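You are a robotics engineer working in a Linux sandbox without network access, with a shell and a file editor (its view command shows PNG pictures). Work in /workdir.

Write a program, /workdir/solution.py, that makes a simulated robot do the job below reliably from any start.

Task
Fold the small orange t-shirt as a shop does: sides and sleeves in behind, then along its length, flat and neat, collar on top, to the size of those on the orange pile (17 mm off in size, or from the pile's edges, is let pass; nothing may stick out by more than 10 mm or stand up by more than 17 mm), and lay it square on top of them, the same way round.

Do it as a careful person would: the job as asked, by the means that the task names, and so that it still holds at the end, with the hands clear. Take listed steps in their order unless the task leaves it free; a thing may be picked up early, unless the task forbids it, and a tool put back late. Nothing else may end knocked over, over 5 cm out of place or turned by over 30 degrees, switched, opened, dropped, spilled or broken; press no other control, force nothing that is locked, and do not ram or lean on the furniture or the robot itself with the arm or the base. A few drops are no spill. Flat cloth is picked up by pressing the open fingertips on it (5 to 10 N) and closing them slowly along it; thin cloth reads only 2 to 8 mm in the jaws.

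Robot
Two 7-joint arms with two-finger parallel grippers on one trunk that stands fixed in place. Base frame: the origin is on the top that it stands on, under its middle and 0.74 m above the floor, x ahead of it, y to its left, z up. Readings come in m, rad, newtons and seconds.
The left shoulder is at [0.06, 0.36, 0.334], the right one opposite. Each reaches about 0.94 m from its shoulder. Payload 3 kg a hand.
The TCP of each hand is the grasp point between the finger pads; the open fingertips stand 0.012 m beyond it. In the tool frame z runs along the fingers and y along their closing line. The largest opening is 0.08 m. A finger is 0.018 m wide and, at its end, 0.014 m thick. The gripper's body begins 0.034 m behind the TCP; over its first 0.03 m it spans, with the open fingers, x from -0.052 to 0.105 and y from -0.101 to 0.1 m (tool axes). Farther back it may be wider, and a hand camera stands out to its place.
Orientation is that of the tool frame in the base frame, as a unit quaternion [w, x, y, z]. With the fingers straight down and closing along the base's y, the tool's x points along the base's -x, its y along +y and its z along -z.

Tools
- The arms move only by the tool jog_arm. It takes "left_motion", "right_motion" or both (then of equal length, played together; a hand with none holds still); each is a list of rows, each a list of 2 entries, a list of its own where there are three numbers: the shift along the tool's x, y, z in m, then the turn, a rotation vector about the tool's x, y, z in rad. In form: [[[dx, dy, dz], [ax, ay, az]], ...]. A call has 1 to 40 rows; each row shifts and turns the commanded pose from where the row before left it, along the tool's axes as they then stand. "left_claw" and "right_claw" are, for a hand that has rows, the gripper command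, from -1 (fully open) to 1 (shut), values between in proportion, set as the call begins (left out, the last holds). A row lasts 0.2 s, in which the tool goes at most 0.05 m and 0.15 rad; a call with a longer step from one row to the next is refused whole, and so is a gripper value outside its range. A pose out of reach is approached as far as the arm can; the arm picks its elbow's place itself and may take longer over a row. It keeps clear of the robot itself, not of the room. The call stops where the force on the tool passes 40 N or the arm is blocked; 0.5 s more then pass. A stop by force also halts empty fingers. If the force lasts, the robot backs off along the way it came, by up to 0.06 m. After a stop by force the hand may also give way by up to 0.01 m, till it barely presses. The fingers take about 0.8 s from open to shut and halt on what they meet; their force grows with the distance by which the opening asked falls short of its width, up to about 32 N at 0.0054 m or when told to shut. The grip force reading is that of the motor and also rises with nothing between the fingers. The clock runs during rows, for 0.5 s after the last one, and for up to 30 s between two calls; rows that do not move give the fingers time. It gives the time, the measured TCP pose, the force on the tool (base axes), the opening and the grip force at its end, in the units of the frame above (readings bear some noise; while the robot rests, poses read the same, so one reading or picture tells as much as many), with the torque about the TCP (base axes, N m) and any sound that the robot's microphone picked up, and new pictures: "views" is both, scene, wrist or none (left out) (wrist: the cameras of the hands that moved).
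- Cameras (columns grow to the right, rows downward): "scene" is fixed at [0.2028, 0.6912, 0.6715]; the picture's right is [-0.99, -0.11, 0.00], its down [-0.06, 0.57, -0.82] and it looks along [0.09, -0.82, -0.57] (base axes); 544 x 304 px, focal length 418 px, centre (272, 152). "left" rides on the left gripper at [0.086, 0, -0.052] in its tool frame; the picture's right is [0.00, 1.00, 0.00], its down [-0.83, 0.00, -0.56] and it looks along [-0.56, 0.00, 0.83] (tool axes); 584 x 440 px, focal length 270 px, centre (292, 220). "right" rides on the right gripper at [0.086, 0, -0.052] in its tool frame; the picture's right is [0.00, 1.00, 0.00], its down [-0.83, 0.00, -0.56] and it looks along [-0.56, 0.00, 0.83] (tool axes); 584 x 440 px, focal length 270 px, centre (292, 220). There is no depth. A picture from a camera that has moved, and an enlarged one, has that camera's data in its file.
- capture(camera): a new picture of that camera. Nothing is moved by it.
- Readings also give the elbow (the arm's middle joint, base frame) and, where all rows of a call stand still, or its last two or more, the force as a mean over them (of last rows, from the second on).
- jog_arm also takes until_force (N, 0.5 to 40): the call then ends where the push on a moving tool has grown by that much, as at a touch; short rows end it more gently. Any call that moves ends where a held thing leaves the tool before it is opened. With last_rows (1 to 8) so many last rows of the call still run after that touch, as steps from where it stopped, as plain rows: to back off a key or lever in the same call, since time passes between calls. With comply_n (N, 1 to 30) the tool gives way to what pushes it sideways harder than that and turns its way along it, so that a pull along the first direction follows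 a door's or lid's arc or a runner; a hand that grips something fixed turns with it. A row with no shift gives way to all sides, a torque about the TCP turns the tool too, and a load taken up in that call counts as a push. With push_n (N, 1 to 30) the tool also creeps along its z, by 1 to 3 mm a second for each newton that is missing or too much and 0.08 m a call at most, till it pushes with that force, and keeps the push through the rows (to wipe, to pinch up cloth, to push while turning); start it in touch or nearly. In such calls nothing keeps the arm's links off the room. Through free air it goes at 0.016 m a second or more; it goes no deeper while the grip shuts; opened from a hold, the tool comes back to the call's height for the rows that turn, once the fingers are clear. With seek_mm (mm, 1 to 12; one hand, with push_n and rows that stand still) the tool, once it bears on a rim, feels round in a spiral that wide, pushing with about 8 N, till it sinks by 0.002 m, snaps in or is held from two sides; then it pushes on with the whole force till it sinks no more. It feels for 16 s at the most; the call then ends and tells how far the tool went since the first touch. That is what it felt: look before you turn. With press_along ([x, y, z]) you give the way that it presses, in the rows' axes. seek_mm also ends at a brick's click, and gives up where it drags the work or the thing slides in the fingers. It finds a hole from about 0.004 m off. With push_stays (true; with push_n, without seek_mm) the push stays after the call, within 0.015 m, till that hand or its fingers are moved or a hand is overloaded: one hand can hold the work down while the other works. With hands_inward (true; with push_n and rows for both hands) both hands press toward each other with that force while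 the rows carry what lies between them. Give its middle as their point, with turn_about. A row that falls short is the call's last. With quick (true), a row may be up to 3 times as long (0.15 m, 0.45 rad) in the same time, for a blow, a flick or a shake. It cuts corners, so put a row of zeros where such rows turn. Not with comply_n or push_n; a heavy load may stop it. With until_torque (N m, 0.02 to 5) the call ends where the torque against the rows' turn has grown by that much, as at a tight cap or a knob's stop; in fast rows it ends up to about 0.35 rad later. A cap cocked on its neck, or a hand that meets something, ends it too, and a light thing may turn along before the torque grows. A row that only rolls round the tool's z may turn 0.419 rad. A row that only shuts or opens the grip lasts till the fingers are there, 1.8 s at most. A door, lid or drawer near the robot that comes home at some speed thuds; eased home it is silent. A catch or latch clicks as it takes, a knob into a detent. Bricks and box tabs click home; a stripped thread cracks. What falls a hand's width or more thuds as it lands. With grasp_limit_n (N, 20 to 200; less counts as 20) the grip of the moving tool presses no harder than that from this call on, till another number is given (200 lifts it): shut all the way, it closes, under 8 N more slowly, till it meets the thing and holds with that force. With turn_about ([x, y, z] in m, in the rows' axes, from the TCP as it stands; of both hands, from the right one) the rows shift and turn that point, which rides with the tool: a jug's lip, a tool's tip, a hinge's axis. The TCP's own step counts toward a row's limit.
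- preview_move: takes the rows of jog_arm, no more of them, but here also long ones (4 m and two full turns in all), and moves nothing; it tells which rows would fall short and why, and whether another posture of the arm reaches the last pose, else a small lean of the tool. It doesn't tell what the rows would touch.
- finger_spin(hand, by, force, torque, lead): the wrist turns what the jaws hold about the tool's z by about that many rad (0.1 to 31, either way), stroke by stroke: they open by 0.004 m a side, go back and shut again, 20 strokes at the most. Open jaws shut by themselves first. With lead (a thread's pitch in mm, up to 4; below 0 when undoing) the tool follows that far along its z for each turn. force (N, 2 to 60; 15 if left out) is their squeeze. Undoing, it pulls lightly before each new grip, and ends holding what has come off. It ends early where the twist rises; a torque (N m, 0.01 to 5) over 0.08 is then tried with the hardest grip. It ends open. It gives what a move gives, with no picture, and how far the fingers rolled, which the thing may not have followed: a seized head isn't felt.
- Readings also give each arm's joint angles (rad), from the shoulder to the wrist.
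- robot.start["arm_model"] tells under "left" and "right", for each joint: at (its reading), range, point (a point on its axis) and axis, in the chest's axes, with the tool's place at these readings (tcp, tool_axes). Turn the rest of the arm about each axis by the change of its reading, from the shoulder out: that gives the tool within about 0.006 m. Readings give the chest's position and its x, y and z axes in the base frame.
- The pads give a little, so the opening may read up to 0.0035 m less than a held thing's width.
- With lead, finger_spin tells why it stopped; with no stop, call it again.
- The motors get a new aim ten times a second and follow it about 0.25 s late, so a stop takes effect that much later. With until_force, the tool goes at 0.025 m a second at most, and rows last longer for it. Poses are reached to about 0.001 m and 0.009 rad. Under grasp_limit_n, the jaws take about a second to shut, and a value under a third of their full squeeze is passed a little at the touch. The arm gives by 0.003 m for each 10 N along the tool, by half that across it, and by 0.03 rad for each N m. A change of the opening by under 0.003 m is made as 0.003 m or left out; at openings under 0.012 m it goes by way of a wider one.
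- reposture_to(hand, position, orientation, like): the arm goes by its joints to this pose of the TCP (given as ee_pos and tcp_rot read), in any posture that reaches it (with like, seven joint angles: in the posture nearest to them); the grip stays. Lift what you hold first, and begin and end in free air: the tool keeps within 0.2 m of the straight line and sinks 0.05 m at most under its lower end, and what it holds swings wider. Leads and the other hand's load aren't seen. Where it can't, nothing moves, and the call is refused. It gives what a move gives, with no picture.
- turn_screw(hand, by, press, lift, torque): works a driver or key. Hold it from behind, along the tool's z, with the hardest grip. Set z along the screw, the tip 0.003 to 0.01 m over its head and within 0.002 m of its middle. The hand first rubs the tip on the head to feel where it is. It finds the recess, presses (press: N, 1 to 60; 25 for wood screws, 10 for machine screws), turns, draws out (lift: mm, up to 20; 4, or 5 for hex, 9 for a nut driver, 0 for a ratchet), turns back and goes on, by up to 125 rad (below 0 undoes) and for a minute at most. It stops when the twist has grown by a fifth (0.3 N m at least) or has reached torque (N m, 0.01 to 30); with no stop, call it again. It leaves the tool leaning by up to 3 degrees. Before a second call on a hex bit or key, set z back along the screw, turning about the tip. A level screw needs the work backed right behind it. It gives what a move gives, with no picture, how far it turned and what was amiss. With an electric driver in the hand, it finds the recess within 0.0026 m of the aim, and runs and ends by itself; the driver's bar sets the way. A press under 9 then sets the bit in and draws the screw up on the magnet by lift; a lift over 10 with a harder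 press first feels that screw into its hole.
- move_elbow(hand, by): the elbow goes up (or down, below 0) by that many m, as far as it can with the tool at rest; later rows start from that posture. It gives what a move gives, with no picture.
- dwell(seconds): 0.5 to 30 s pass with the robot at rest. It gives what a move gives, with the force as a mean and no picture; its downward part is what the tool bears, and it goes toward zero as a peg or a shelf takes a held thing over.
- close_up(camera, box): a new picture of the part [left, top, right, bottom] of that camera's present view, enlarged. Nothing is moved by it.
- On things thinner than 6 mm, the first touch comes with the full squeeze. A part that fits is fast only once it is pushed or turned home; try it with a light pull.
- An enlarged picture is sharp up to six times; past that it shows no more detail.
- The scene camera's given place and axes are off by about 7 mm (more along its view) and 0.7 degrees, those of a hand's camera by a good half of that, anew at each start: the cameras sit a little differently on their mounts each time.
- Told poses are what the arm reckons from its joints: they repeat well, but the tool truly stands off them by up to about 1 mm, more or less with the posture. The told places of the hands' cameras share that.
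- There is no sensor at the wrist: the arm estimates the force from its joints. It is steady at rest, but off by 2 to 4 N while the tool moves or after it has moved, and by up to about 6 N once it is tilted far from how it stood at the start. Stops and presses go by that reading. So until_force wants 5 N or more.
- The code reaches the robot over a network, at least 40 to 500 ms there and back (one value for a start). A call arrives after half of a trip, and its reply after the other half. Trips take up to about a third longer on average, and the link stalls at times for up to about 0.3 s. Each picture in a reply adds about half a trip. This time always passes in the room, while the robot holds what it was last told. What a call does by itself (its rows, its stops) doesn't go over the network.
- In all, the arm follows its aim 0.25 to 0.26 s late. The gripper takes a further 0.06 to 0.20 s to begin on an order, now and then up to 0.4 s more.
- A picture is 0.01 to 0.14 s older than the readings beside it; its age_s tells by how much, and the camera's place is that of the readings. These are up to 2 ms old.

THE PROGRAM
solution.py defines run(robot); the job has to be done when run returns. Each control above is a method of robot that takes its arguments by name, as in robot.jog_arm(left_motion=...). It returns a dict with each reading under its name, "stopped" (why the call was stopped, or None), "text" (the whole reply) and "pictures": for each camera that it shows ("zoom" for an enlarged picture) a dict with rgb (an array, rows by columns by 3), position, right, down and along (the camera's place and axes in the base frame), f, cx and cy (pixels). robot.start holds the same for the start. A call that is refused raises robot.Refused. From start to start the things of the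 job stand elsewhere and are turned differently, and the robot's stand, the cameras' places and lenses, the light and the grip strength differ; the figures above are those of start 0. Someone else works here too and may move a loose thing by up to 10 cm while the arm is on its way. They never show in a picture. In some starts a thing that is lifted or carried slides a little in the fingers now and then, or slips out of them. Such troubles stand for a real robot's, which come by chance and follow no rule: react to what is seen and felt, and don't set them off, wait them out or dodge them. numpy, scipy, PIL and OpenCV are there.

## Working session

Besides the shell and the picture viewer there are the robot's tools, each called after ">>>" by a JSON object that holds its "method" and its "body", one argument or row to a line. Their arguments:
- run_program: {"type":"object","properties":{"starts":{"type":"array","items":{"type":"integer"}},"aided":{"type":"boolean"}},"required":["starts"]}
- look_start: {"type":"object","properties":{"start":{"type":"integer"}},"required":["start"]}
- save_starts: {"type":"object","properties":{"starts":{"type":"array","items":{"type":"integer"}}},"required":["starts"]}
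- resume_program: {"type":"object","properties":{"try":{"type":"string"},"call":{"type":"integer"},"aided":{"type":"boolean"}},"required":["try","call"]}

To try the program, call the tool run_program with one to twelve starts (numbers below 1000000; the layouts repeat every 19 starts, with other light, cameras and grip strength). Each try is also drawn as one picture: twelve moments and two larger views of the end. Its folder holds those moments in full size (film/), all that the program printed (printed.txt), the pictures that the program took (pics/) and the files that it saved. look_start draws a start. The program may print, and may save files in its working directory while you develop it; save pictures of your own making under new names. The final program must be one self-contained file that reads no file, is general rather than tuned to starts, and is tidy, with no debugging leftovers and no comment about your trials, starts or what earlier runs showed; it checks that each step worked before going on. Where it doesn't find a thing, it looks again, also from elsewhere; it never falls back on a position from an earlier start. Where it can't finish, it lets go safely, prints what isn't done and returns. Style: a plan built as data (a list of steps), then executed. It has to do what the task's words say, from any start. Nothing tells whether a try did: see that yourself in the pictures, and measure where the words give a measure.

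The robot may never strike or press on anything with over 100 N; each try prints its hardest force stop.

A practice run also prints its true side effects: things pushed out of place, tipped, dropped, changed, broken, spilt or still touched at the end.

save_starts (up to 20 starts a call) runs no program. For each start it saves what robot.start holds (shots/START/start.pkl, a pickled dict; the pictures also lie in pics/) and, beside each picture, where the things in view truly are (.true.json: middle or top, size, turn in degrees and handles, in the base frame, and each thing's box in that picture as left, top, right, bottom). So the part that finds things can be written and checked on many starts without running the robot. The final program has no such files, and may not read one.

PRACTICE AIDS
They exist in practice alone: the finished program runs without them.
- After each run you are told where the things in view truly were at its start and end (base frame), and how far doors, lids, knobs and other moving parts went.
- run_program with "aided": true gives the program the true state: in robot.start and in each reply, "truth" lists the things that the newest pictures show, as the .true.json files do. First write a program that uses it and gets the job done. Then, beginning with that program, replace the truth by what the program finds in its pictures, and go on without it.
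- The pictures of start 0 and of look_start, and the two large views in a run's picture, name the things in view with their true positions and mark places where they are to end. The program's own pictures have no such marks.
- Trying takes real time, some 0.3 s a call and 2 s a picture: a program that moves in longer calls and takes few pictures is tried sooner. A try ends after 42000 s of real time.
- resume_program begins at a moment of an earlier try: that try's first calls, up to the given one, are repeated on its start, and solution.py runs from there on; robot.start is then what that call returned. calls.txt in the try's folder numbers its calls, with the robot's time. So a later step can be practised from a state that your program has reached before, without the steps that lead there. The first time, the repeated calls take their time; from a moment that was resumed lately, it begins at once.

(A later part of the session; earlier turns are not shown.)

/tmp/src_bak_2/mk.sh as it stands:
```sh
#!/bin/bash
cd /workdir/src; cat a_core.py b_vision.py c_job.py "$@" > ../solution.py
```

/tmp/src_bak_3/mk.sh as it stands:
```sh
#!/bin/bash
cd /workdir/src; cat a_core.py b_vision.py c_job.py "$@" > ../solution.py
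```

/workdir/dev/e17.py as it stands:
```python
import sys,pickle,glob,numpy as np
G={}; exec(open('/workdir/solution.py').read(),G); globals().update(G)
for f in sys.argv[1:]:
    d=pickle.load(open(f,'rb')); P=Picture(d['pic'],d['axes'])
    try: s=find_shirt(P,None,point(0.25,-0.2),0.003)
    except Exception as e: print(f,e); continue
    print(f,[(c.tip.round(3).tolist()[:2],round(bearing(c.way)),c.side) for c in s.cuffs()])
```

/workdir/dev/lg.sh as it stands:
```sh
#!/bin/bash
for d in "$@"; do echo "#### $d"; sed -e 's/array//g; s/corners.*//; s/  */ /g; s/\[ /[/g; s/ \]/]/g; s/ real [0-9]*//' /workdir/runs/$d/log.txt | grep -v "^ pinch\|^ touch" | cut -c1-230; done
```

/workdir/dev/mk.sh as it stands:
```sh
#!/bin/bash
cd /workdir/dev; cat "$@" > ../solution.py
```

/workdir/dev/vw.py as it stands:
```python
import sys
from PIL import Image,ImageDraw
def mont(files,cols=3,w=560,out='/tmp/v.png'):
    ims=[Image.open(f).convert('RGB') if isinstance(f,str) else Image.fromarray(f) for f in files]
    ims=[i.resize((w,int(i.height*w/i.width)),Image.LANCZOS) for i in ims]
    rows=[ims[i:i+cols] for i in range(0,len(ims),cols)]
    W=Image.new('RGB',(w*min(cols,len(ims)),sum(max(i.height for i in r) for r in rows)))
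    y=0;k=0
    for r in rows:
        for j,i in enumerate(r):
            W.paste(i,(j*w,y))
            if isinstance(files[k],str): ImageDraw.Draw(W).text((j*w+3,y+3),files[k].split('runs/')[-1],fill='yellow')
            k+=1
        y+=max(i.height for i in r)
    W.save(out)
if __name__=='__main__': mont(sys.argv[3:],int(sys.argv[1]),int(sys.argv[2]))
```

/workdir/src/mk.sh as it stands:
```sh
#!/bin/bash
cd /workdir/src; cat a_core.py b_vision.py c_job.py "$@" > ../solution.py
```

View /workdir/runs/047_start9/film.png

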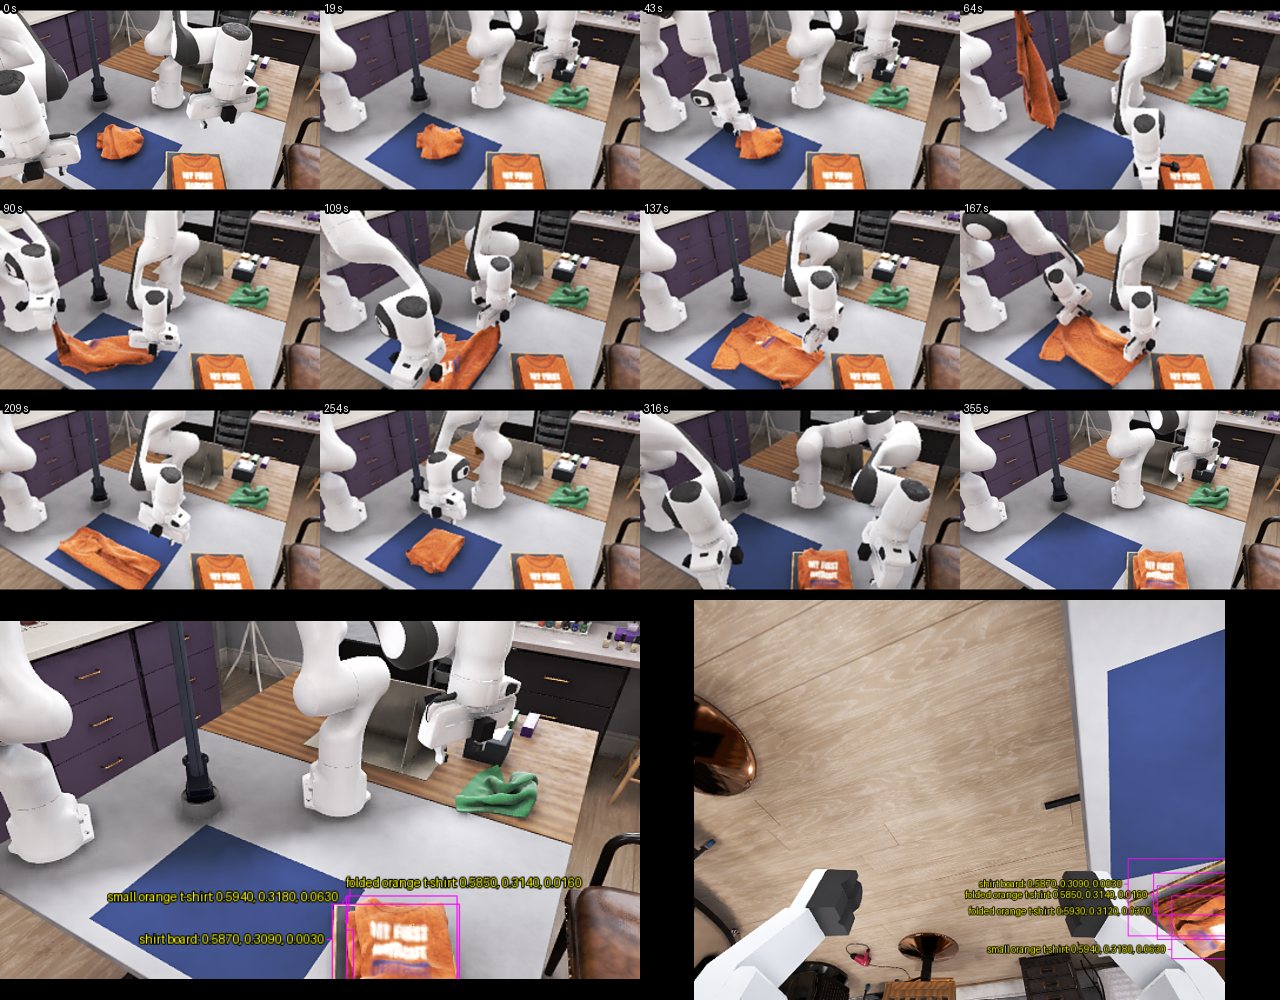

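```bash
cd /workdir; python3 dev/v2.py 4 400 runs/047_start9/{15,20,21,22}*.pkl runs/047_start7/{15,20,21,22}*.pkl runs/047_start2/{13,18,19,20}*.pkl; dev/lg.sh 047_start0 047_start18 047_start3 047_start13 047_start12 | grep -v "^ pic\|^ elbow\|move_elbow\|STEP survey\|STEP align\|STEP make_room" | cut -c1-200
```

```text
#### 047_start0
 shift [0.008 -0.002]
 shift [0.004 0.006]
STEP bring_into_reach call 14 t=23
STEP pick_up call 22 t=36
STEP draw_out call 45 t=78 ('r', 0.0022)
STEP take_hem_corner call 47 t=86 ('r', 0.0022)
STEP lay_doubled call 53 t=94 ('l', 0.0025) ('r', 0.0022)
STEP take_other_sleeve call 61 t=111 ('l', 0.0025)
STEP lay_flat call 67 t=119 ('l', 0.0025) ('r', 0.0022)
STEP take_fold_line call 72 t=134
 flat [0.533 -0.133 0.] 176.4 [0.007 -0.133] [0.34 -0.249] it lies face up
STEP lay_folded call 84 t=159 ('l', 0.0025) ('r', 0.004)
STEP check_flat call 89 t=175
 flat [0.52 -0.122 0.] 173.1 [0.077 -0.184] [0.285 -0.212] the fold is crooked, the fold is off its line, the hem's corner is tucked in, the sleeve is not spread
PRINT Could not check that it lies flat: the shirt has not opened out.
STEP pick_up call 99 t=188
STEP draw_out call 110 t=207 ('r', 0.0025)
STEP take_hem_corner call 112 t=215 ('r', 0.0025)
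PRINT Could not take the corner of its hem: the right hand does not hold a sleeve's end.
STEP pick_up call 123 t=230
PRINT Could not pick it up by a sleeve: no cloth in the right hand.
STEP bring_into_reach call 139 t=253
STEP pick_up call 141 t=255
STEP draw_out call 152 t=270 ('r', 0.0027)
STEP take_hem_corner call 154 t=279 ('r', 0.0027)
PRINT Could not take the corner of its hem: the right hand does not hold a sleeve's end.
STEP pick_up call 165 t=294
STEP draw_out call 176 t=310 ('r', 0.0027)
STEP take_hem_corner call 178 t=318 ('r', 0.0027)
PRINT Could not take the corner of its hem: the right hand does not hold a sleeve's end.
STEP pick_up call 189 t=333
STEP draw_out call 200 t=351 ('r', 0.0022)
STEP take_hem_corner call 202 t=360 ('r', 0.0022)
PRINT Could not take the corner of its hem: the right hand does not hold a sleeve's end.
STEP pick_up call 213 t=374
STEP draw_out call 226 t=394 ('r', 0.0035)
STEP take_hem_corner call 228 t=402 ('r', 0.0035)
PRINT Could not take the corner of its hem: the right hand does not hold a sleeve's end.
STEP pick_up call 239 t=417
STEP draw_out call 250 t=434 ('r', 0.0025)
STEP take_hem_corner call 252 t=442 ('r', 0.0025)
PRINT Could not take the corner of its hem: the right hand does not hold a sleeve's end.
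STEP pick_up call 263 t=456
STEP draw_out call 274 t=473 ('r', 0.0022)
STEP take_hem_corner call 276 t=481 ('r', 0.0022)
PRINT Could not take the corner of its hem: the right hand does not hold a sleeve's end.
STEP pick_up call 287 t=496
STEP draw_out call 298 t=513 ('r', 0.0025)
STEP take_hem_corner call 300 t=521 ('r', 0.0025)
PRINT Could not take the corner of its hem: the right hand does not hold a sleeve's end.
STEP pick_up call 311 t=536
STEP draw_out call 322 t=553 ('r', 0.0027)
STEP take_hem_corner call 324 t=562 ('r', 0.0027)
PRINT Could not take the corner of its hem: the right hand does not hold a sleeve's end.
STEP pick_up call 335 t=576
STEP draw_out call 346 t=594 ('r', 0.002)
STEP take_hem_corner call 348 t=602 ('r', 0.002)
STOPPED
END
#### 047_start18
 shift [0.006 0.]
 shift [0.006 -0.002]
STEP bring_into_reach call 14 t=26
 note 19 jog_arm ["stopped in row 10 (right hand): the force on the tool changed by as much as was asked; the commanded pose now lies on the row's line, as far along as the tool got"]
STEP pick_up call 22 t=42
PRINT Could not pick it up by a sleeve: no cloth in the right hand.
STEP bring_into_reach call 40 t=72
STEP pick_up call 42 t=74
STEP draw_out call 65 t=121 ('r', 0.0018)
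STEP take_hem_corner call 67 t=130 ('r', 0.0018)
PRINT Could not take the corner of its hem: the right hand does not hold a sleeve's end.
STEP pick_up call 78 t=147
STEP draw_out call 89 t=167 ('r', 0.0023)
STEP take_hem_corner call 91 t=176 ('r', 0.0023)
PRINT Could not take the corner of its hem: the right hand does not hold a sleeve's end.
STEP pick_up call 102 t=198
STEP draw_out call 115 t=220 ('r', 0.0029)
STEP take_hem_corner call 117 t=229 ('r', 0.0026)
PRINT Could not take the corner of its hem: the right hand does not hold a sleeve's end.
STEP pick_up call 128 t=247
STEP draw_out call 139 t=267 ('r', 0.0029)
STEP take_hem_corner call 141 t=276 ('r', 0.0029)
PRINT Could not take the corner of its hem: the right hand does not hold a sleeve's end.
STEP pick_up call 152 t=294
STEP draw_out call 163 t=315 ('r', 0.0021)
STEP take_hem_corner call 165 t=324 ('r', 0.0021)
PRINT Could not take the corner of its hem: the right hand does not hold a sleeve's end.
STEP pick_up call 176 t=341
STEP draw_out call 187 t=362 ('r', 0.0023)
STEP take_hem_corner call 189 t=371 ('r', 0.0023)
STEP lay_doubled call 195 t=380 ('l', 0.0023) ('r', 0.0023)
STEP take_other_sleeve call 203 t=401 ('l', 0.0023)
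STEP lay_flat call 209 t=413 ('l', 0.0023) ('r', 0.0023)
STEP take_fold_line call 214 t=430
 flat [0.493 -0.189 0.] 170.9 [0.097 -0.197] [0.319 -0.19] its length is off, the fold is crooked, the hem's corner is tucked in, the sleeve is not spread
 note 219 jog_arm ['right hand out of reach, approached as far as the arm can: row 19 (row 19: joint 7 at its end (1 is at the shoulder); short by 0.022 m and 0.122 rad)']
PRINT Could not take it along the line of the first fold: the right hand did not get to its place.
STEP pick_up call 227 t=457
STEP draw_out call 238 t=478 ('r', 0.0039)
STEP take_hem_corner call 240 t=486 ('r', 0.0039)
PRINT Could not take the corner of its hem: the right hand does not hold a sleeve's end.
STEP pick_up call 251 t=504
STEP draw_out call 262 t=524 ('r', 0.0034)
STEP take_hem_corner call 264 t=533 ('r', 0.0034)
PRINT Could not take the corner of its hem: the right hand does not hold a sleeve's end.
STEP pick_up call 275 t=550
STEP draw_out call 288 t=573 ('r', 0.0039)
STEP take_hem_corner call 290 t=582 ('r', 0.0039)
PRINT Could not take the corner of its hem: the right hand does not hold a sleeve's end.
STEP pick_up call 301 t=599
STOPPED
END
#### 047_start3
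 shift [0.012 0.]
 shift [0.002 -0.006]
STEP bring_into_reach call 14 t=28
STEP pick_up call 16 t=30
STEP draw_out call 39 t=77 ('r', 0.0024)
STEP take_hem_corner call 41 t=86 ('r', 0.0024)
STEP lay_doubled call 47 t=96 ('l', 0.0018) ('r', 0.0024)
STEP take_other_sleeve call 55 t=120 ('l', 0.0018)
STEP lay_flat call 61 t=130 ('l', 0.0018) ('r', 0.0024)
STEP take_fold_line call 66 t=152
 flat [0.532 -0.171 0.] 173.9 [0.017 -0.155] [0.348 -0.239] it lies face up, the sleeve is not spread
STEP lay_folded call 75 t=175 ('l', 0.0046) ('r', 0.0035)
STEP check_flat call 80 t=192
 flat [0.524 -0.172 0.] 168.2 [0.017 -0.143] [0.322 -0.224] 
STEP take_free_side call 83 t=199
STEP fold_second_side call 89 t=210 ('l', 0.0028) ('r', 0.0032)
STEP fold_hem_up call 93 t=221
 strip [0.485 -0.283 0.] 178.5 [0.431 0.158]
 note 103 jog_arm ['left hand out of reach, approached as far as the arm can: row 20 (row 20: the arm would meet the other arm; short by 0.012 m and 0.0 rad)']
PRINT Could not fold it along its length: the left hand did not get to its place.
 snap fail open 0.25 top 0.133 
STOPPED
END
#### 047_start13
 shift [0.008 0.008]
 shift [-0.006 -0.002]
STEP bring_into_reach call 14 t=24
STEP pick_up call 16 t=26
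STEP draw_out call 39 t=70 ('r', 0.0021)
STEP take_hem_corner call 41 t=79 ('r', 0.0021)
STEP lay_doubled call 47 t=87 ('l', 0.0029) ('r', 0.0021)
STEP take_other_sleeve call 55 t=105 ('l', 0.0029)
STEP lay_flat call 61 t=113 ('l', 0.0029) ('r', 0.0021)
STEP take_fold_line call 66 t=129
 flat [0.534 -0.218 0.] 163.4 [0.017 -0.144] [0.221 -0.225] its length is off, the sleeve is not spread
PRINT Could not take it along the line of the first fold: the shirt has not opened out.
STEP pick_up call 76 t=142
STEP draw_out call 89 t=163 ('r', 0.0031)
STEP take_hem_corner call 91 t=171 ('r', 0.0031)
STEP lay_doubled call 99 t=182 ('l', 0.0031) ('r', 0.0031)
STEP take_other_sleeve call 107 t=201 ('l', 0.0031)
PRINT Could not take the other sleeve: the left hand does not hold the hem's corner.
STEP pick_up call 118 t=217
STEP draw_out call 131 t=236 ('r', 0.0023)
STEP take_hem_corner call 133 t=245 ('r', 0.0023)
PRINT Could not take the corner of its hem: the right hand does not hold a sleeve's end.
STEP pick_up call 144 t=261
STEP draw_out call 155 t=280 ('r', 0.0026)
STEP take_hem_corner call 157 t=288 ('r', 0.0026)
PRINT Could not take the corner of its hem: the right hand does not hold a sleeve's end.
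STEP pick_up call 168 t=304
STEP draw_out call 179 t=323 ('r', 0.0023)
STEP take_hem_corner call 181 t=332 ('r', 0.0023)
STEP lay_doubled call 187 t=340 ('l', 0.0023) ('r', 0.0023)
STEP take_other_sleeve call 195 t=358 ('l', 0.0023)
STEP lay_flat call 201 t=366 ('l', 0.0023) ('r', 0.0026)
STEP take_fold_line call 206 t=388
 flat [0.506 -0.187 0.] 168.6 [0.025 -0.172] [0.227 -0.225] its length is off, the fold is crooked, the sleeve is not spread
PRINT Could not take it along the line of the first fold: the shirt has not opened out.
STEP pick_up call 216 t=403
STEP draw_out call 229 t=422 ('r', 0.0026)
STEP take_hem_corner call 231 t=431 ('r', 0.0026)
PRINT Could not take the corner of its hem: the right hand does not hold a sleeve's end.
STEP pick_up call 242 t=451
STEP draw_out call 253 t=469 ('r', 0.0023)
STEP take_hem_corner call 255 t=478 ('r', 0.0023)
PRINT Could not take the corner of its hem: the right hand does not hold a sleeve's end.
STEP pick_up call 266 t=494
STEP draw_out call 279 t=515 ('r', 0.0026)
STEP take_hem_corner call 281 t=524 ('r', 0.0023)
PRINT Could not take the corner of its hem: the right hand does not hold a sleeve's end.
STEP pick_up call 292 t=540
STEP draw_out call 303 t=559 ('r', 0.0034)
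STEP take_hem_corner call 305 t=567 ('r', 0.0034)
STEP lay_doubled call 311 t=575 ('l', 0.0026) ('r', 0.0034)
STEP take_other_sleeve call 319 t=593 ('l', 0.0026)
STOPPED
END
#### 047_start12
 shift [0.006 0.004]
 shift [0. -0.008]
STEP bring_into_reach call 14 t=27
STEP pick_up call 22 t=41
STEP draw_out call 45 t=88 ('r', 0.0023)
STEP take_hem_corner call 47 t=97 ('r', 0.0023)
STEP lay_doubled call 53 t=106 ('l', 0.0023) ('r', 0.0023)
STEP take_other_sleeve call 61 t=125 ('l', 0.0023)
STEP lay_flat call 67 t=134 ('l', 0.0023) ('r', 0.0023)
STEP take_fold_line call 72 t=155
 flat [0.538 -0.137 0.] 175.6 [0.008 -0.117] [0.322 -0.245] it lies face up, the fold is crooked
STEP lay_folded call 84 t=182 ('l', 0.0023) ('r', 0.0044)
STEP check_flat call 89 t=199
 flat [0.522 -0.13 0.] 171.4 [0.081 -0.196] [0.294 -0.203] the fold is crooked, the fold is off its line, the hem's corner is tucked in
PRINT Could not check that it lies flat: the shirt has not opened out.
STEP pick_up call 99 t=214
STEP draw_out call 110 t=240 ('r', 0.0028)
STEP take_hem_corner call 112 t=249 ('r', 0.0028)
PRINT Could not take the corner of its hem: the right hand does not hold a sleeve's end.
STEP pick_up call 123 t=266
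STEP draw_out call 134 t=287 ('r', 0.0025)
STEP take_hem_corner call 136 t=295 ('r', 0.0025)
PRINT Could not take the corner of its hem: the right hand does not hold a sleeve's end.
STEP pick_up call 147 t=312
STEP draw_out call 158 t=332 ('r', 0.0023)
STEP take_hem_corner call 160 t=340 ('r', 0.0023)
PRINT Could not take the corner of its hem: the right hand does not hold a sleeve's end.
STEP pick_up call 171 t=358
STEP draw_out call 184 t=381 ('r', 0.0028)
STEP take_hem_corner call 186 t=389 ('r', 0.0028)
PRINT Could not take the corner of its hem: the right hand does not hold a sleeve's end.
STEP pick_up call 197 t=407
STEP draw_out call 210 t=430 ('r', 0.0025)
STEP take_hem_corner call 212 t=439 ('r', 0.0025)
PRINT Could not take the corner of its hem: the right hand does not hold a sleeve's end.
STEP pick_up call 223 t=456
STEP draw_out call 236 t=479 ('r', 0.0028)
STEP take_hem_corner call 238 t=488 ('r', 0.0028)
PRINT Could not take the corner of its hem: the right hand does not hold a sleeve's end.
STEP pick_up call 249 t=505
STEP draw_out call 260 t=526 ('r', 0.0023)
STEP take_hem_corner call 262 t=534 ('r', 0.0023)
PRINT Could not take the corner of its hem: the right hand does not hold a sleeve's end.
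STEP pick_up call 273 t=552
STEP draw_out call 286 t=574 ('r', 0.003)
STEP take_hem_corner call 288 t=583 ('r', 0.003)
PRINT Could not take the corner of its hem: the right hand does not hold a sleeve's end.
STEP pick_up call 301 t=604
STOPPED
END
```

View /tmp/v.png

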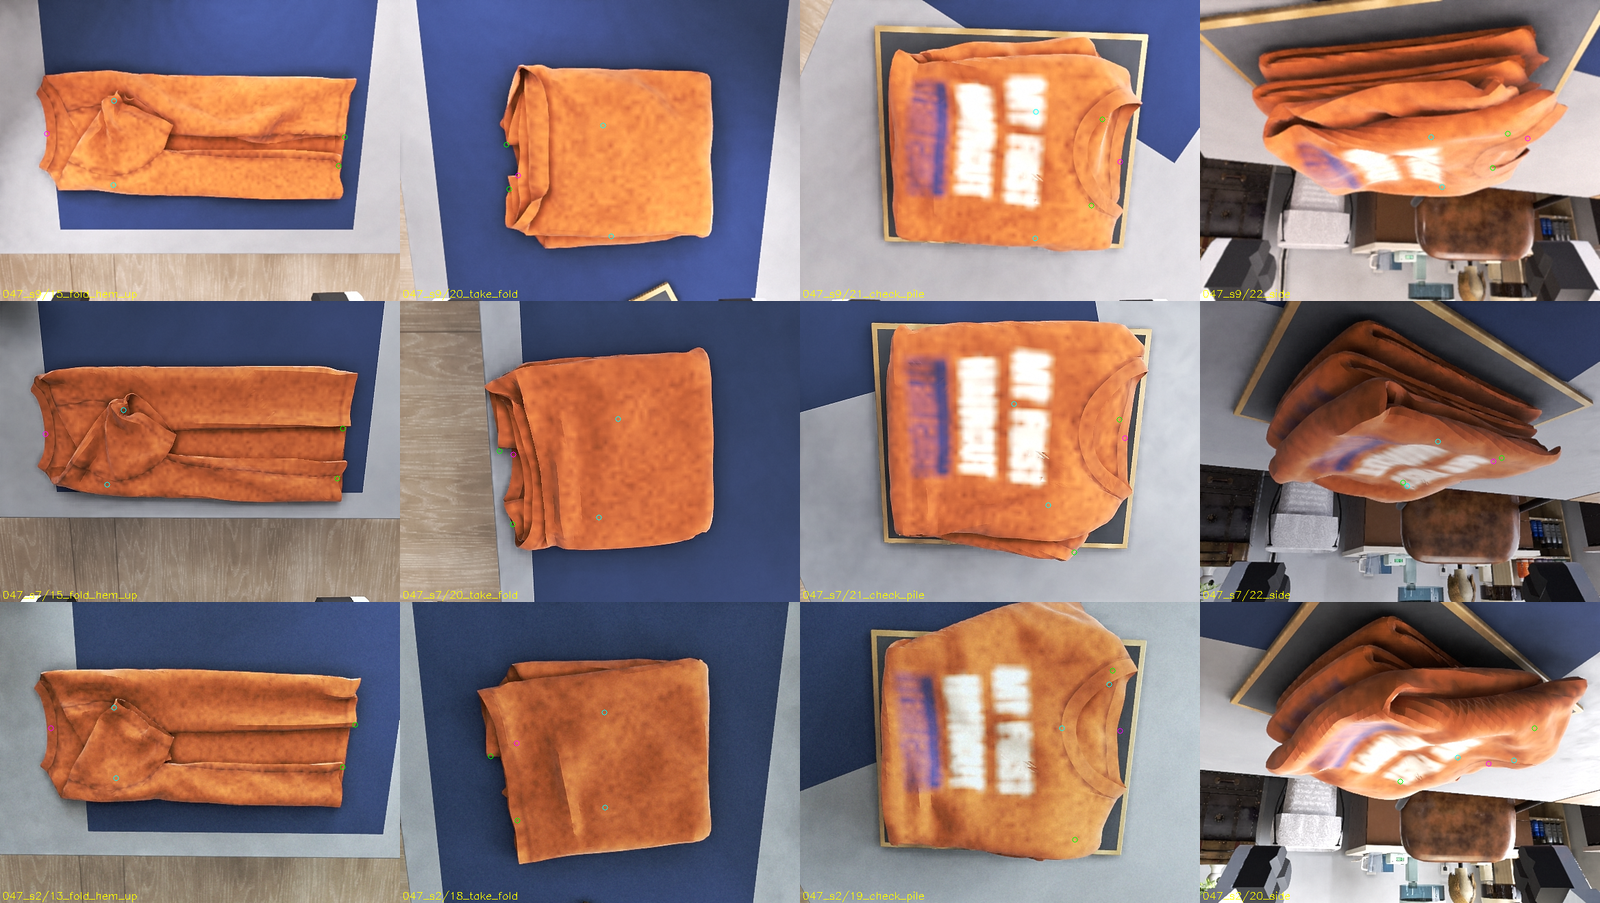

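```bash
cd /workdir; ls runs/047_start12/*.pkl | xargs -n1 basename | tr '\n' ' '; python3 dev/v2.py 6 270 o 0.28 -0.22 0.3 0.0 $(ls runs/047_start12/*.pkl | sed -n '13,42p' | grep -v xx | awk '{n=$0; sub(/.*\//,"",n); sub(/^[0-9]*_/,"",n); if(!(n=="pick_up.pkl" && prev=="pick_up.pkl")) print; prev=n}'); python3 dev/e16.py 047 | head -70
```

```text
01_survey.pkl 02_align_cameras.pkl 03_align_cameras.pkl 04_align_cameras.pkl 05_align_cameras.pkl 06_bring_into_reach.pkl 07_pick_up.pkl 08_pick_up.pkl 09_make_room.pkl 10_make_room.pkl 11_take_hem_corner.pkl 12_take_other_sleeve.pkl 13_take_fold_line.pkl 14_check_flat.pkl 15_pick_up.pkl 16_pick_up.pkl 17_take_hem_corner.pkl 18_pick_up.pkl 19_pick_up.pkl 20_take_hem_corner.pkl 21_pick_up.pkl 22_pick_up.pkl 23_take_hem_corner.pkl 24_pick_up.pkl 25_pick_up.pkl 26_take_hem_corner.pkl 27_pick_up.pkl 28_pick_up.pkl 29_take_hem_corner.pkl 30_pick_up.pkl 31_pick_up.pkl 32_take_hem_corner.pkl 33_pick_up.pkl 34_pick_up.pkl 35_take_hem_corner.pkl 36_pick_up.pkl 37_pick_up.pkl 38_take_hem_corner.pkl 39_take_hem_corner.pkl 40_pick_up.pkl 41_pick_up.pkl 047_s0/11_hem_corner r cufB 0.020 tip [ 0.42 -0.17] hemB 0.011 span 0.350 cuffs 
047_s0/12_other_sleeve l hemB 0.023 too many values to unpack (expected 2)
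047_s0/17_hem_corner r hemA 0.102 tip [ 0.32 -0.19] neck 0.045 span 0.256 cuffs 
047_s0/23_hem_corner r neck 0.022 tip [ 0.35 -0.24] hemB 0.053 span 0.257 cuffs 
047_s0/26_hem_corner r hemB 0.083 tip [ 0.3  -0.13] cufB 0.014 span 0.269 cuffs 
047_s0/29_hem_corner r cufB 0.026 tip [ 0.29 -0.21] cufA 0.045 span 0.221 cuffs 
047_s0/32_hem_corner r cufA 0.069 too many values to unpack (expected 2)
047_s0/35_hem_corner r hemA 0.016 tip [ 0.36 -0.15] cufA 0.013 span 0.312 cuffs 
047_s0/38_hem_corner r cufA 0.038 tip [ 0.33 -0.16] hemA 0.033 span 0.277 cuffs 
047_s0/41_hem_corner r hemA 0.040 tip [ 0.27 -0.16] cufB 0.068 span 0.231 cuffs 
047_s0/44_hem_corner r cufA 0.086 too many values to unpack (expected 2)
047_s12/11_hem_corner r cufB 0.018 tip [ 0.42 -0.17] hemB 0.012 span 0.351 cuffs 
047_s12/12_other_sleeve l hemB 0.027 too many values to unpack (expected 2)
047_s12/17_hem_corner r hemA 0.100 tip [ 0.31 -0.2 ] cufB 0.050 span 0.243 cuffs 
047_s12/20_hem_corner r neck 0.035 tip [ 0.28 -0.14] hemA 0.061 span 0.249 cuffs 
047_s12/23_hem_corner r hemA 0.017 tip [ 0.29 -0.19] neck 0.004 span 0.222 cuffs 
047_s12/26_hem_corner r neck 0.079 too many values to unpack (expected 2)
047_s12/29_hem_corner r hemA 0.039 tip [ 0.36 -0.22] cufA 0.015 span 0.274 cuffs 
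047_s12/32_hem_corner r cufA 0.024 tip [ 0.38 -0.18] hemA 0.004 span 0.304 cuffs 
047_s12/35_hem_corner r hemA 0.008 tip [ 0.37 -0.17] neck 0.035 span 0.304 cuffs 
047_s12/38_hem_corner r hemB 0.180 tip [ 0.77 -0.21] hemA 0.586 span 0.683 cuffs 
047_s12/39_hem_corner r hemB 0.180 tip [ 0.2  -0.33] hemA 0.019 span 0.100 cuffs 
047_s13/11_hem_corner r cufB 0.016 tip [ 0.41 -0.17] hemB 0.044 span 0.356 cuffs 
047_s13/12_other_sleeve l hemB 0.050 too many values to unpack (expected 2)
047_s13/16_hem_corner r hemB 0.012 tip [ 0.39 -0.19] cufB 0.106 span 0.330 cuffs 
047_s13/17_other_sleeve l neck 0.116 tip [ 0.37 -0.1 ] neck 0.040 span 0.111 cuffs 
047_s13/20_hem_corner r cufB 0.125 tip [ 0.33 -0.33] hemB 0.011 span 0.226 cuffs 
047_s13/23_hem_corner r hemB 0.010 too many values to unpack (expected 2)
047_s13/26_hem_corner r cufB 0.015 tip [ 0.4  -0.18] hemB 0.014 span 0.343 cuffs 
047_s13/27_other_sleeve l hemB 0.018 tip [ 0.23 -0.16] cufA 0.012 span 0.262 cuffs 
047_s13/31_hem_corner r hemB 0.029 tip [ 0.37 -0.19] neck 0.118 span 0.310 cuffs 
047_s13/34_hem_corner r neck 0.116 too many values to unpack (expected 2)
047_s13/37_hem_corner r hemB 0.085 tip [ 0.32 -0.15] cufB 0.003 span 0.293 cuffs 
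047_s13/40_hem_corner r cufB 0.014 tip [ 0.41 -0.22] cufA 0.016 span 0.339 cuffs 
047_s18/14_hem_corner r cufB 0.147 tip [ 0.27 -0.3 ] cufA 0.035 span 0.177 cuffs 
047_s18/17_hem_corner r cufA 0.019 too many values to unpack (expected 2)
047_s18/20_hem_corner r cufB 0.016 tip [ 0.29 -0.19] cufA 0.028 span 0.252 cuffs 
047_s18/23_hem_corner r cufA 0.055 tip [ 0.26 -0.19] cufB 0.010 span 0.225 cuffs 
047_s18/26_hem_corner r cufB 0.013 too many values to unpack (expected 2)
047_s18/29_hem_corner r hemB 0.009 too many values to unpack (expected 2)
047_s18/30_other_sleeve l cufB 0.005 tip [ 0.27 -0.18] neck 0.048 span 0.229 cuffs 
047_s18/34_hem_corner r cufB 0.047 tip [ 0.32 -0.21] hemB 0.006 span 0.257 cuffs 
047_s18/37_hem_corner r hemB 0.049 tip [ 0.24 -0.25] cufB 0.026 span 0.172 cuffs 
047_s18/40_hem_corner r neck 0.026 tip [ 0.27 -0.21] hemB 0.031 span 0.221 cuffs 
047_s2/09_hem_corner r cufB 0.018 tip [ 0.42 -0.15] hemB 0.007 span 0.372 cuffs 
047_s2/10_other_sleeve l hemB 0.012 too many values to unpack (expected 2)
047_s3/11_hem_corner r cufB 0.017 tip [ 0.43 -0.17] hemB 0.005 span 0.373 cuffs 
047_s3/12_other_sleeve l hemB 0.028 too many values to unpack (expected 2)
047_s7/11_hem_corner r cufB 0.016 tip [ 0.4  -0.13] hemB 0.014 span 0.348 cuffs 
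047_s7/12_other_sleeve l hemB 0.013 too many values to unpack (expected 2)
047_s9/11_hem_corner r cufB 0.018 tip [ 0.44 -0.16] hemB 0.018 span 0.385 cuffs 
047_s9/12_other_sleeve l hemB 0.021 too many values to unpack (expected 2)
```

View /tmp/v.png

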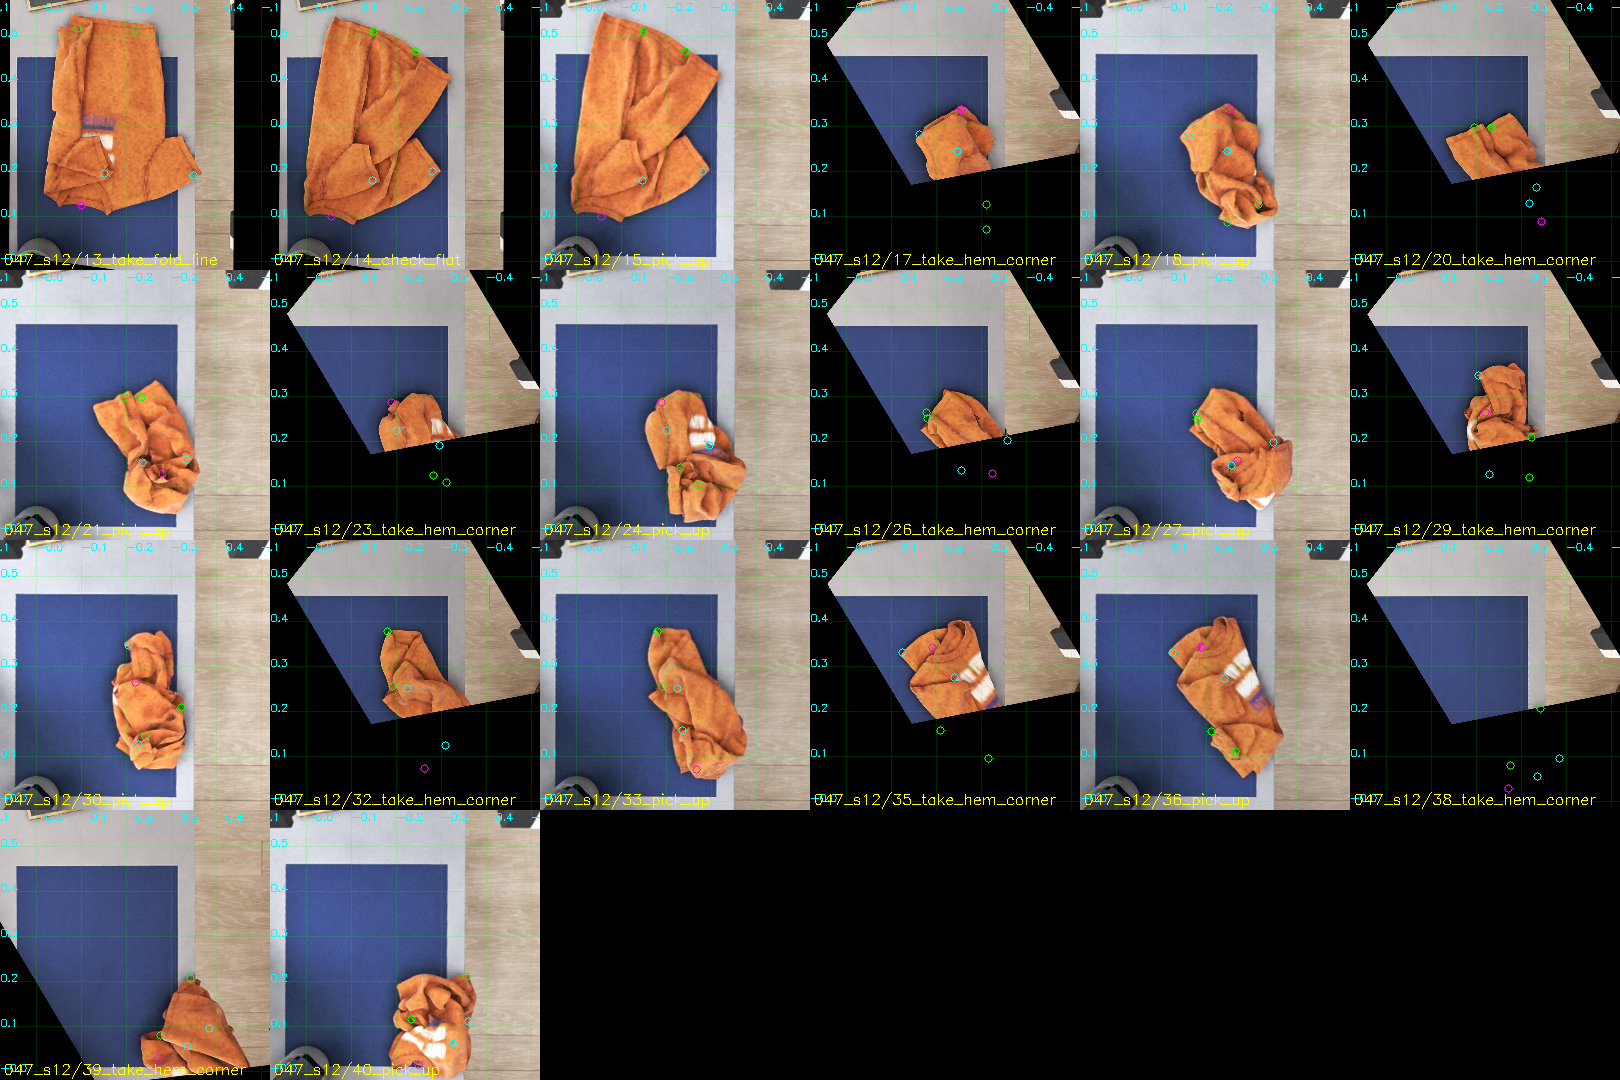

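```bash
cd /workdir; src/mk.sh; python3 dev/e17.py runs/047_start12/1[56]_pick_up.pkl runs/047_start0/1[56]_pick_up.pkl runs/047_start13/1[45]_pick_up.pkl runs/047_start18/0[78]_pick_up.pkl runs/047_start18/1[01]_pick_up.pkl; python3 dev/v2.py 4 400 runs/046_start{7,3}/{07,11}_hang.pkl runs/047_start12/16_pick_up.pkl runs/047_start0/{13,14,16}_*.pkl runs/047_start13/{11,12,13,15}_*.pkl runs/047_start18/{06,08,09,11}_*.pkl
```

```text
runs/047_start12/15_pick_up.pkl []
runs/047_start12/16_pick_up.pkl [([0.206, -0.29], -99, 1)]
runs/047_start0/15_pick_up.pkl []
runs/047_start0/16_pick_up.pkl []
runs/047_start13/14_pick_up.pkl []
runs/047_start13/15_pick_up.pkl []
runs/047_start18/07_pick_up.pkl [([0.111, -0.185], -175, 1), ([0.215, -0.043], 109, -1)]
runs/047_start18/08_pick_up.pkl [([0.11, -0.185], -175, 1), ([0.213, -0.043], 110, -1)]
runs/047_start18/10_pick_up.pkl [([0.107, -0.182], -179, 1)]
runs/047_start18/11_pick_up.pkl [([0.107, -0.183], -178, 1)]Traceback (most recent call last):
  File "/workdir/dev/v2.py", line 33, in <module>
    ims=[orth(f,*map(float,a[4:8]),px) for f in a[8:]] if a[3]=='o' else [raw(f) for f in a[3:]]
                                                                          ~~~^^^
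  File "/workdir/dev/v2.py", line 15, in raw
    d=pickle.load(open(f,'rb')); p=d['pic']; o=p['rgb'].copy()
                  ~~~~^^^^^^^^
FileNotFoundError: [Errno 2] No such file or directory: 'runs/046_start7/11_hang.pkl'
```

View /tmp/v.png

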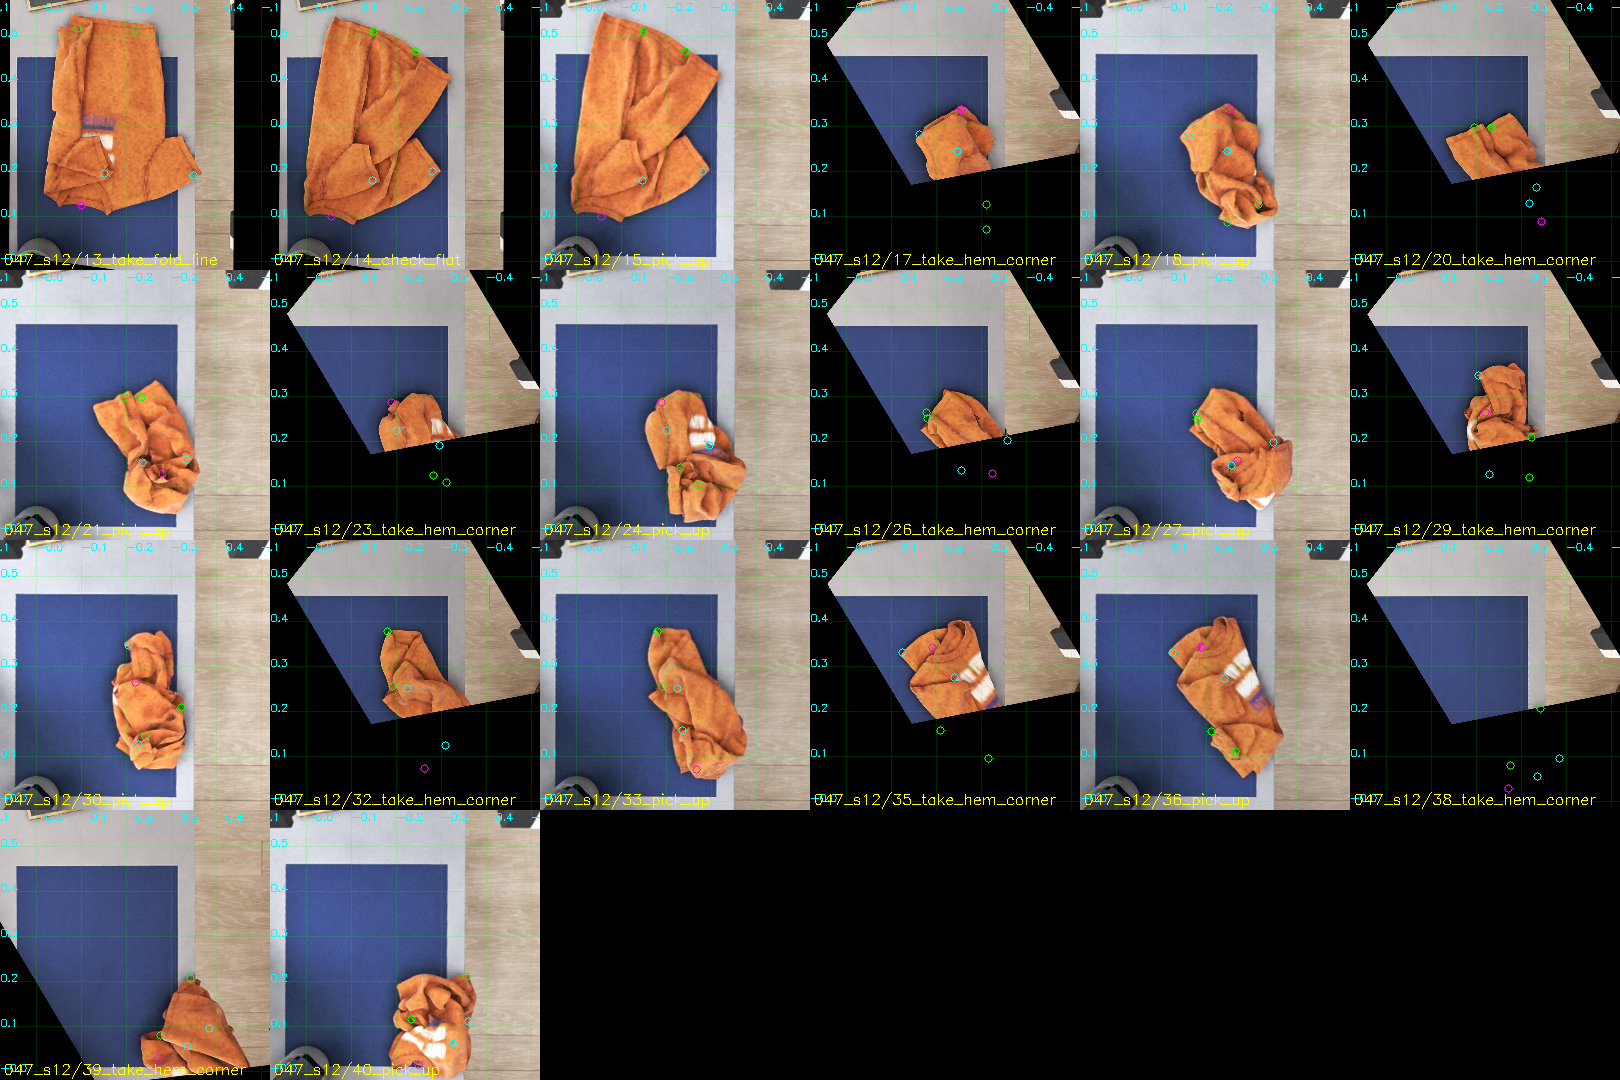

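```bash
cd /workdir; ls runs/046_start7/*.pkl runs/046_start3/*.pkl | xargs -n1 basename | tr '\n' ' '; grep pinch runs/047_start12/log.txt | sed -n 7,9p; grep -A1 pinch runs/047_start18/log.txt | head -8; python3 dev/v2.py 4 400 $(ls runs/046_start7/*hang.pkl | sed -n '1p;3p') $(ls runs/046_start3/*hang.pkl | sed -n '1p;3p') runs/047_start12/16_pick_up.pkl runs/047_start0/{13,14,16}_*.pkl runs/047_start13/{11,12,13,15}_*.pkl runs/047_start18/{06,08,09,11}_*.pkl
```

```text
01_survey.pkl 02_bring_into_reach.pkl 03_pick_up.pkl 04_pick_up.pkl 05_make_room.pkl 06_make_room.pkl 07_hang.pkl 08_draw_-50_fast.pkl 09_hang.pkl 10_draw_-50_slow.pkl 11_hang.pkl 12_draw_40_fast.pkl 13_hang.pkl 14_draw_40_slow.pkl 01_survey.pkl 02_bring_into_reach.pkl 03_pick_up.pkl 04_pick_up.pkl 05_make_room.pkl 06_make_room.pkl 07_hang.pkl 08_draw_-50_slow.pkl 09_draw_-50_slow.pkl 10_hang.pkl 11_draw_-50_fast.pkl 12_hang.pkl 13_draw_40_slow.pkl 14_hang.pkl 15_draw_40_fast.pkl    pinch {'r': (array([ 0.301, -0.21 ,  0.   ]), 109, 'z0.0169')}
   pinch {'r': (array([ 0.3  , -0.215,  0.   ]), 105, 'z0.0183')}
   pinch {'r': (array([ 0.307, -0.213,  0.   ]), 126, 'z0.0198')}
   pinch {'r': (array([ 0.114, -0.188,  0.   ]), -80, 'z0.0213')}
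   touch 33 ('r', array([ 0.113, -0.188,  0.019]), 0.0, [0.1, -2.6, 6.3]) gap 0.573
--
   pinch {'r': (array([ 0.112, -0.183,  0.   ]), -80, 'z0.0231')}
   touch 53 ('r', array([ 0.11 , -0.183,  0.021]), 0.0018, [1.8, -0.8, 8.2]) gap 0.574
--
   pinch {'r': (array([ 0.281, -0.328,  0.   ]), 89, 'z0.0151')}
   touch 87 ('r', array([ 0.282, -0.328,  0.015]), 0.0023, [1.2, -4.2, 7.0]) gap 0.530
```

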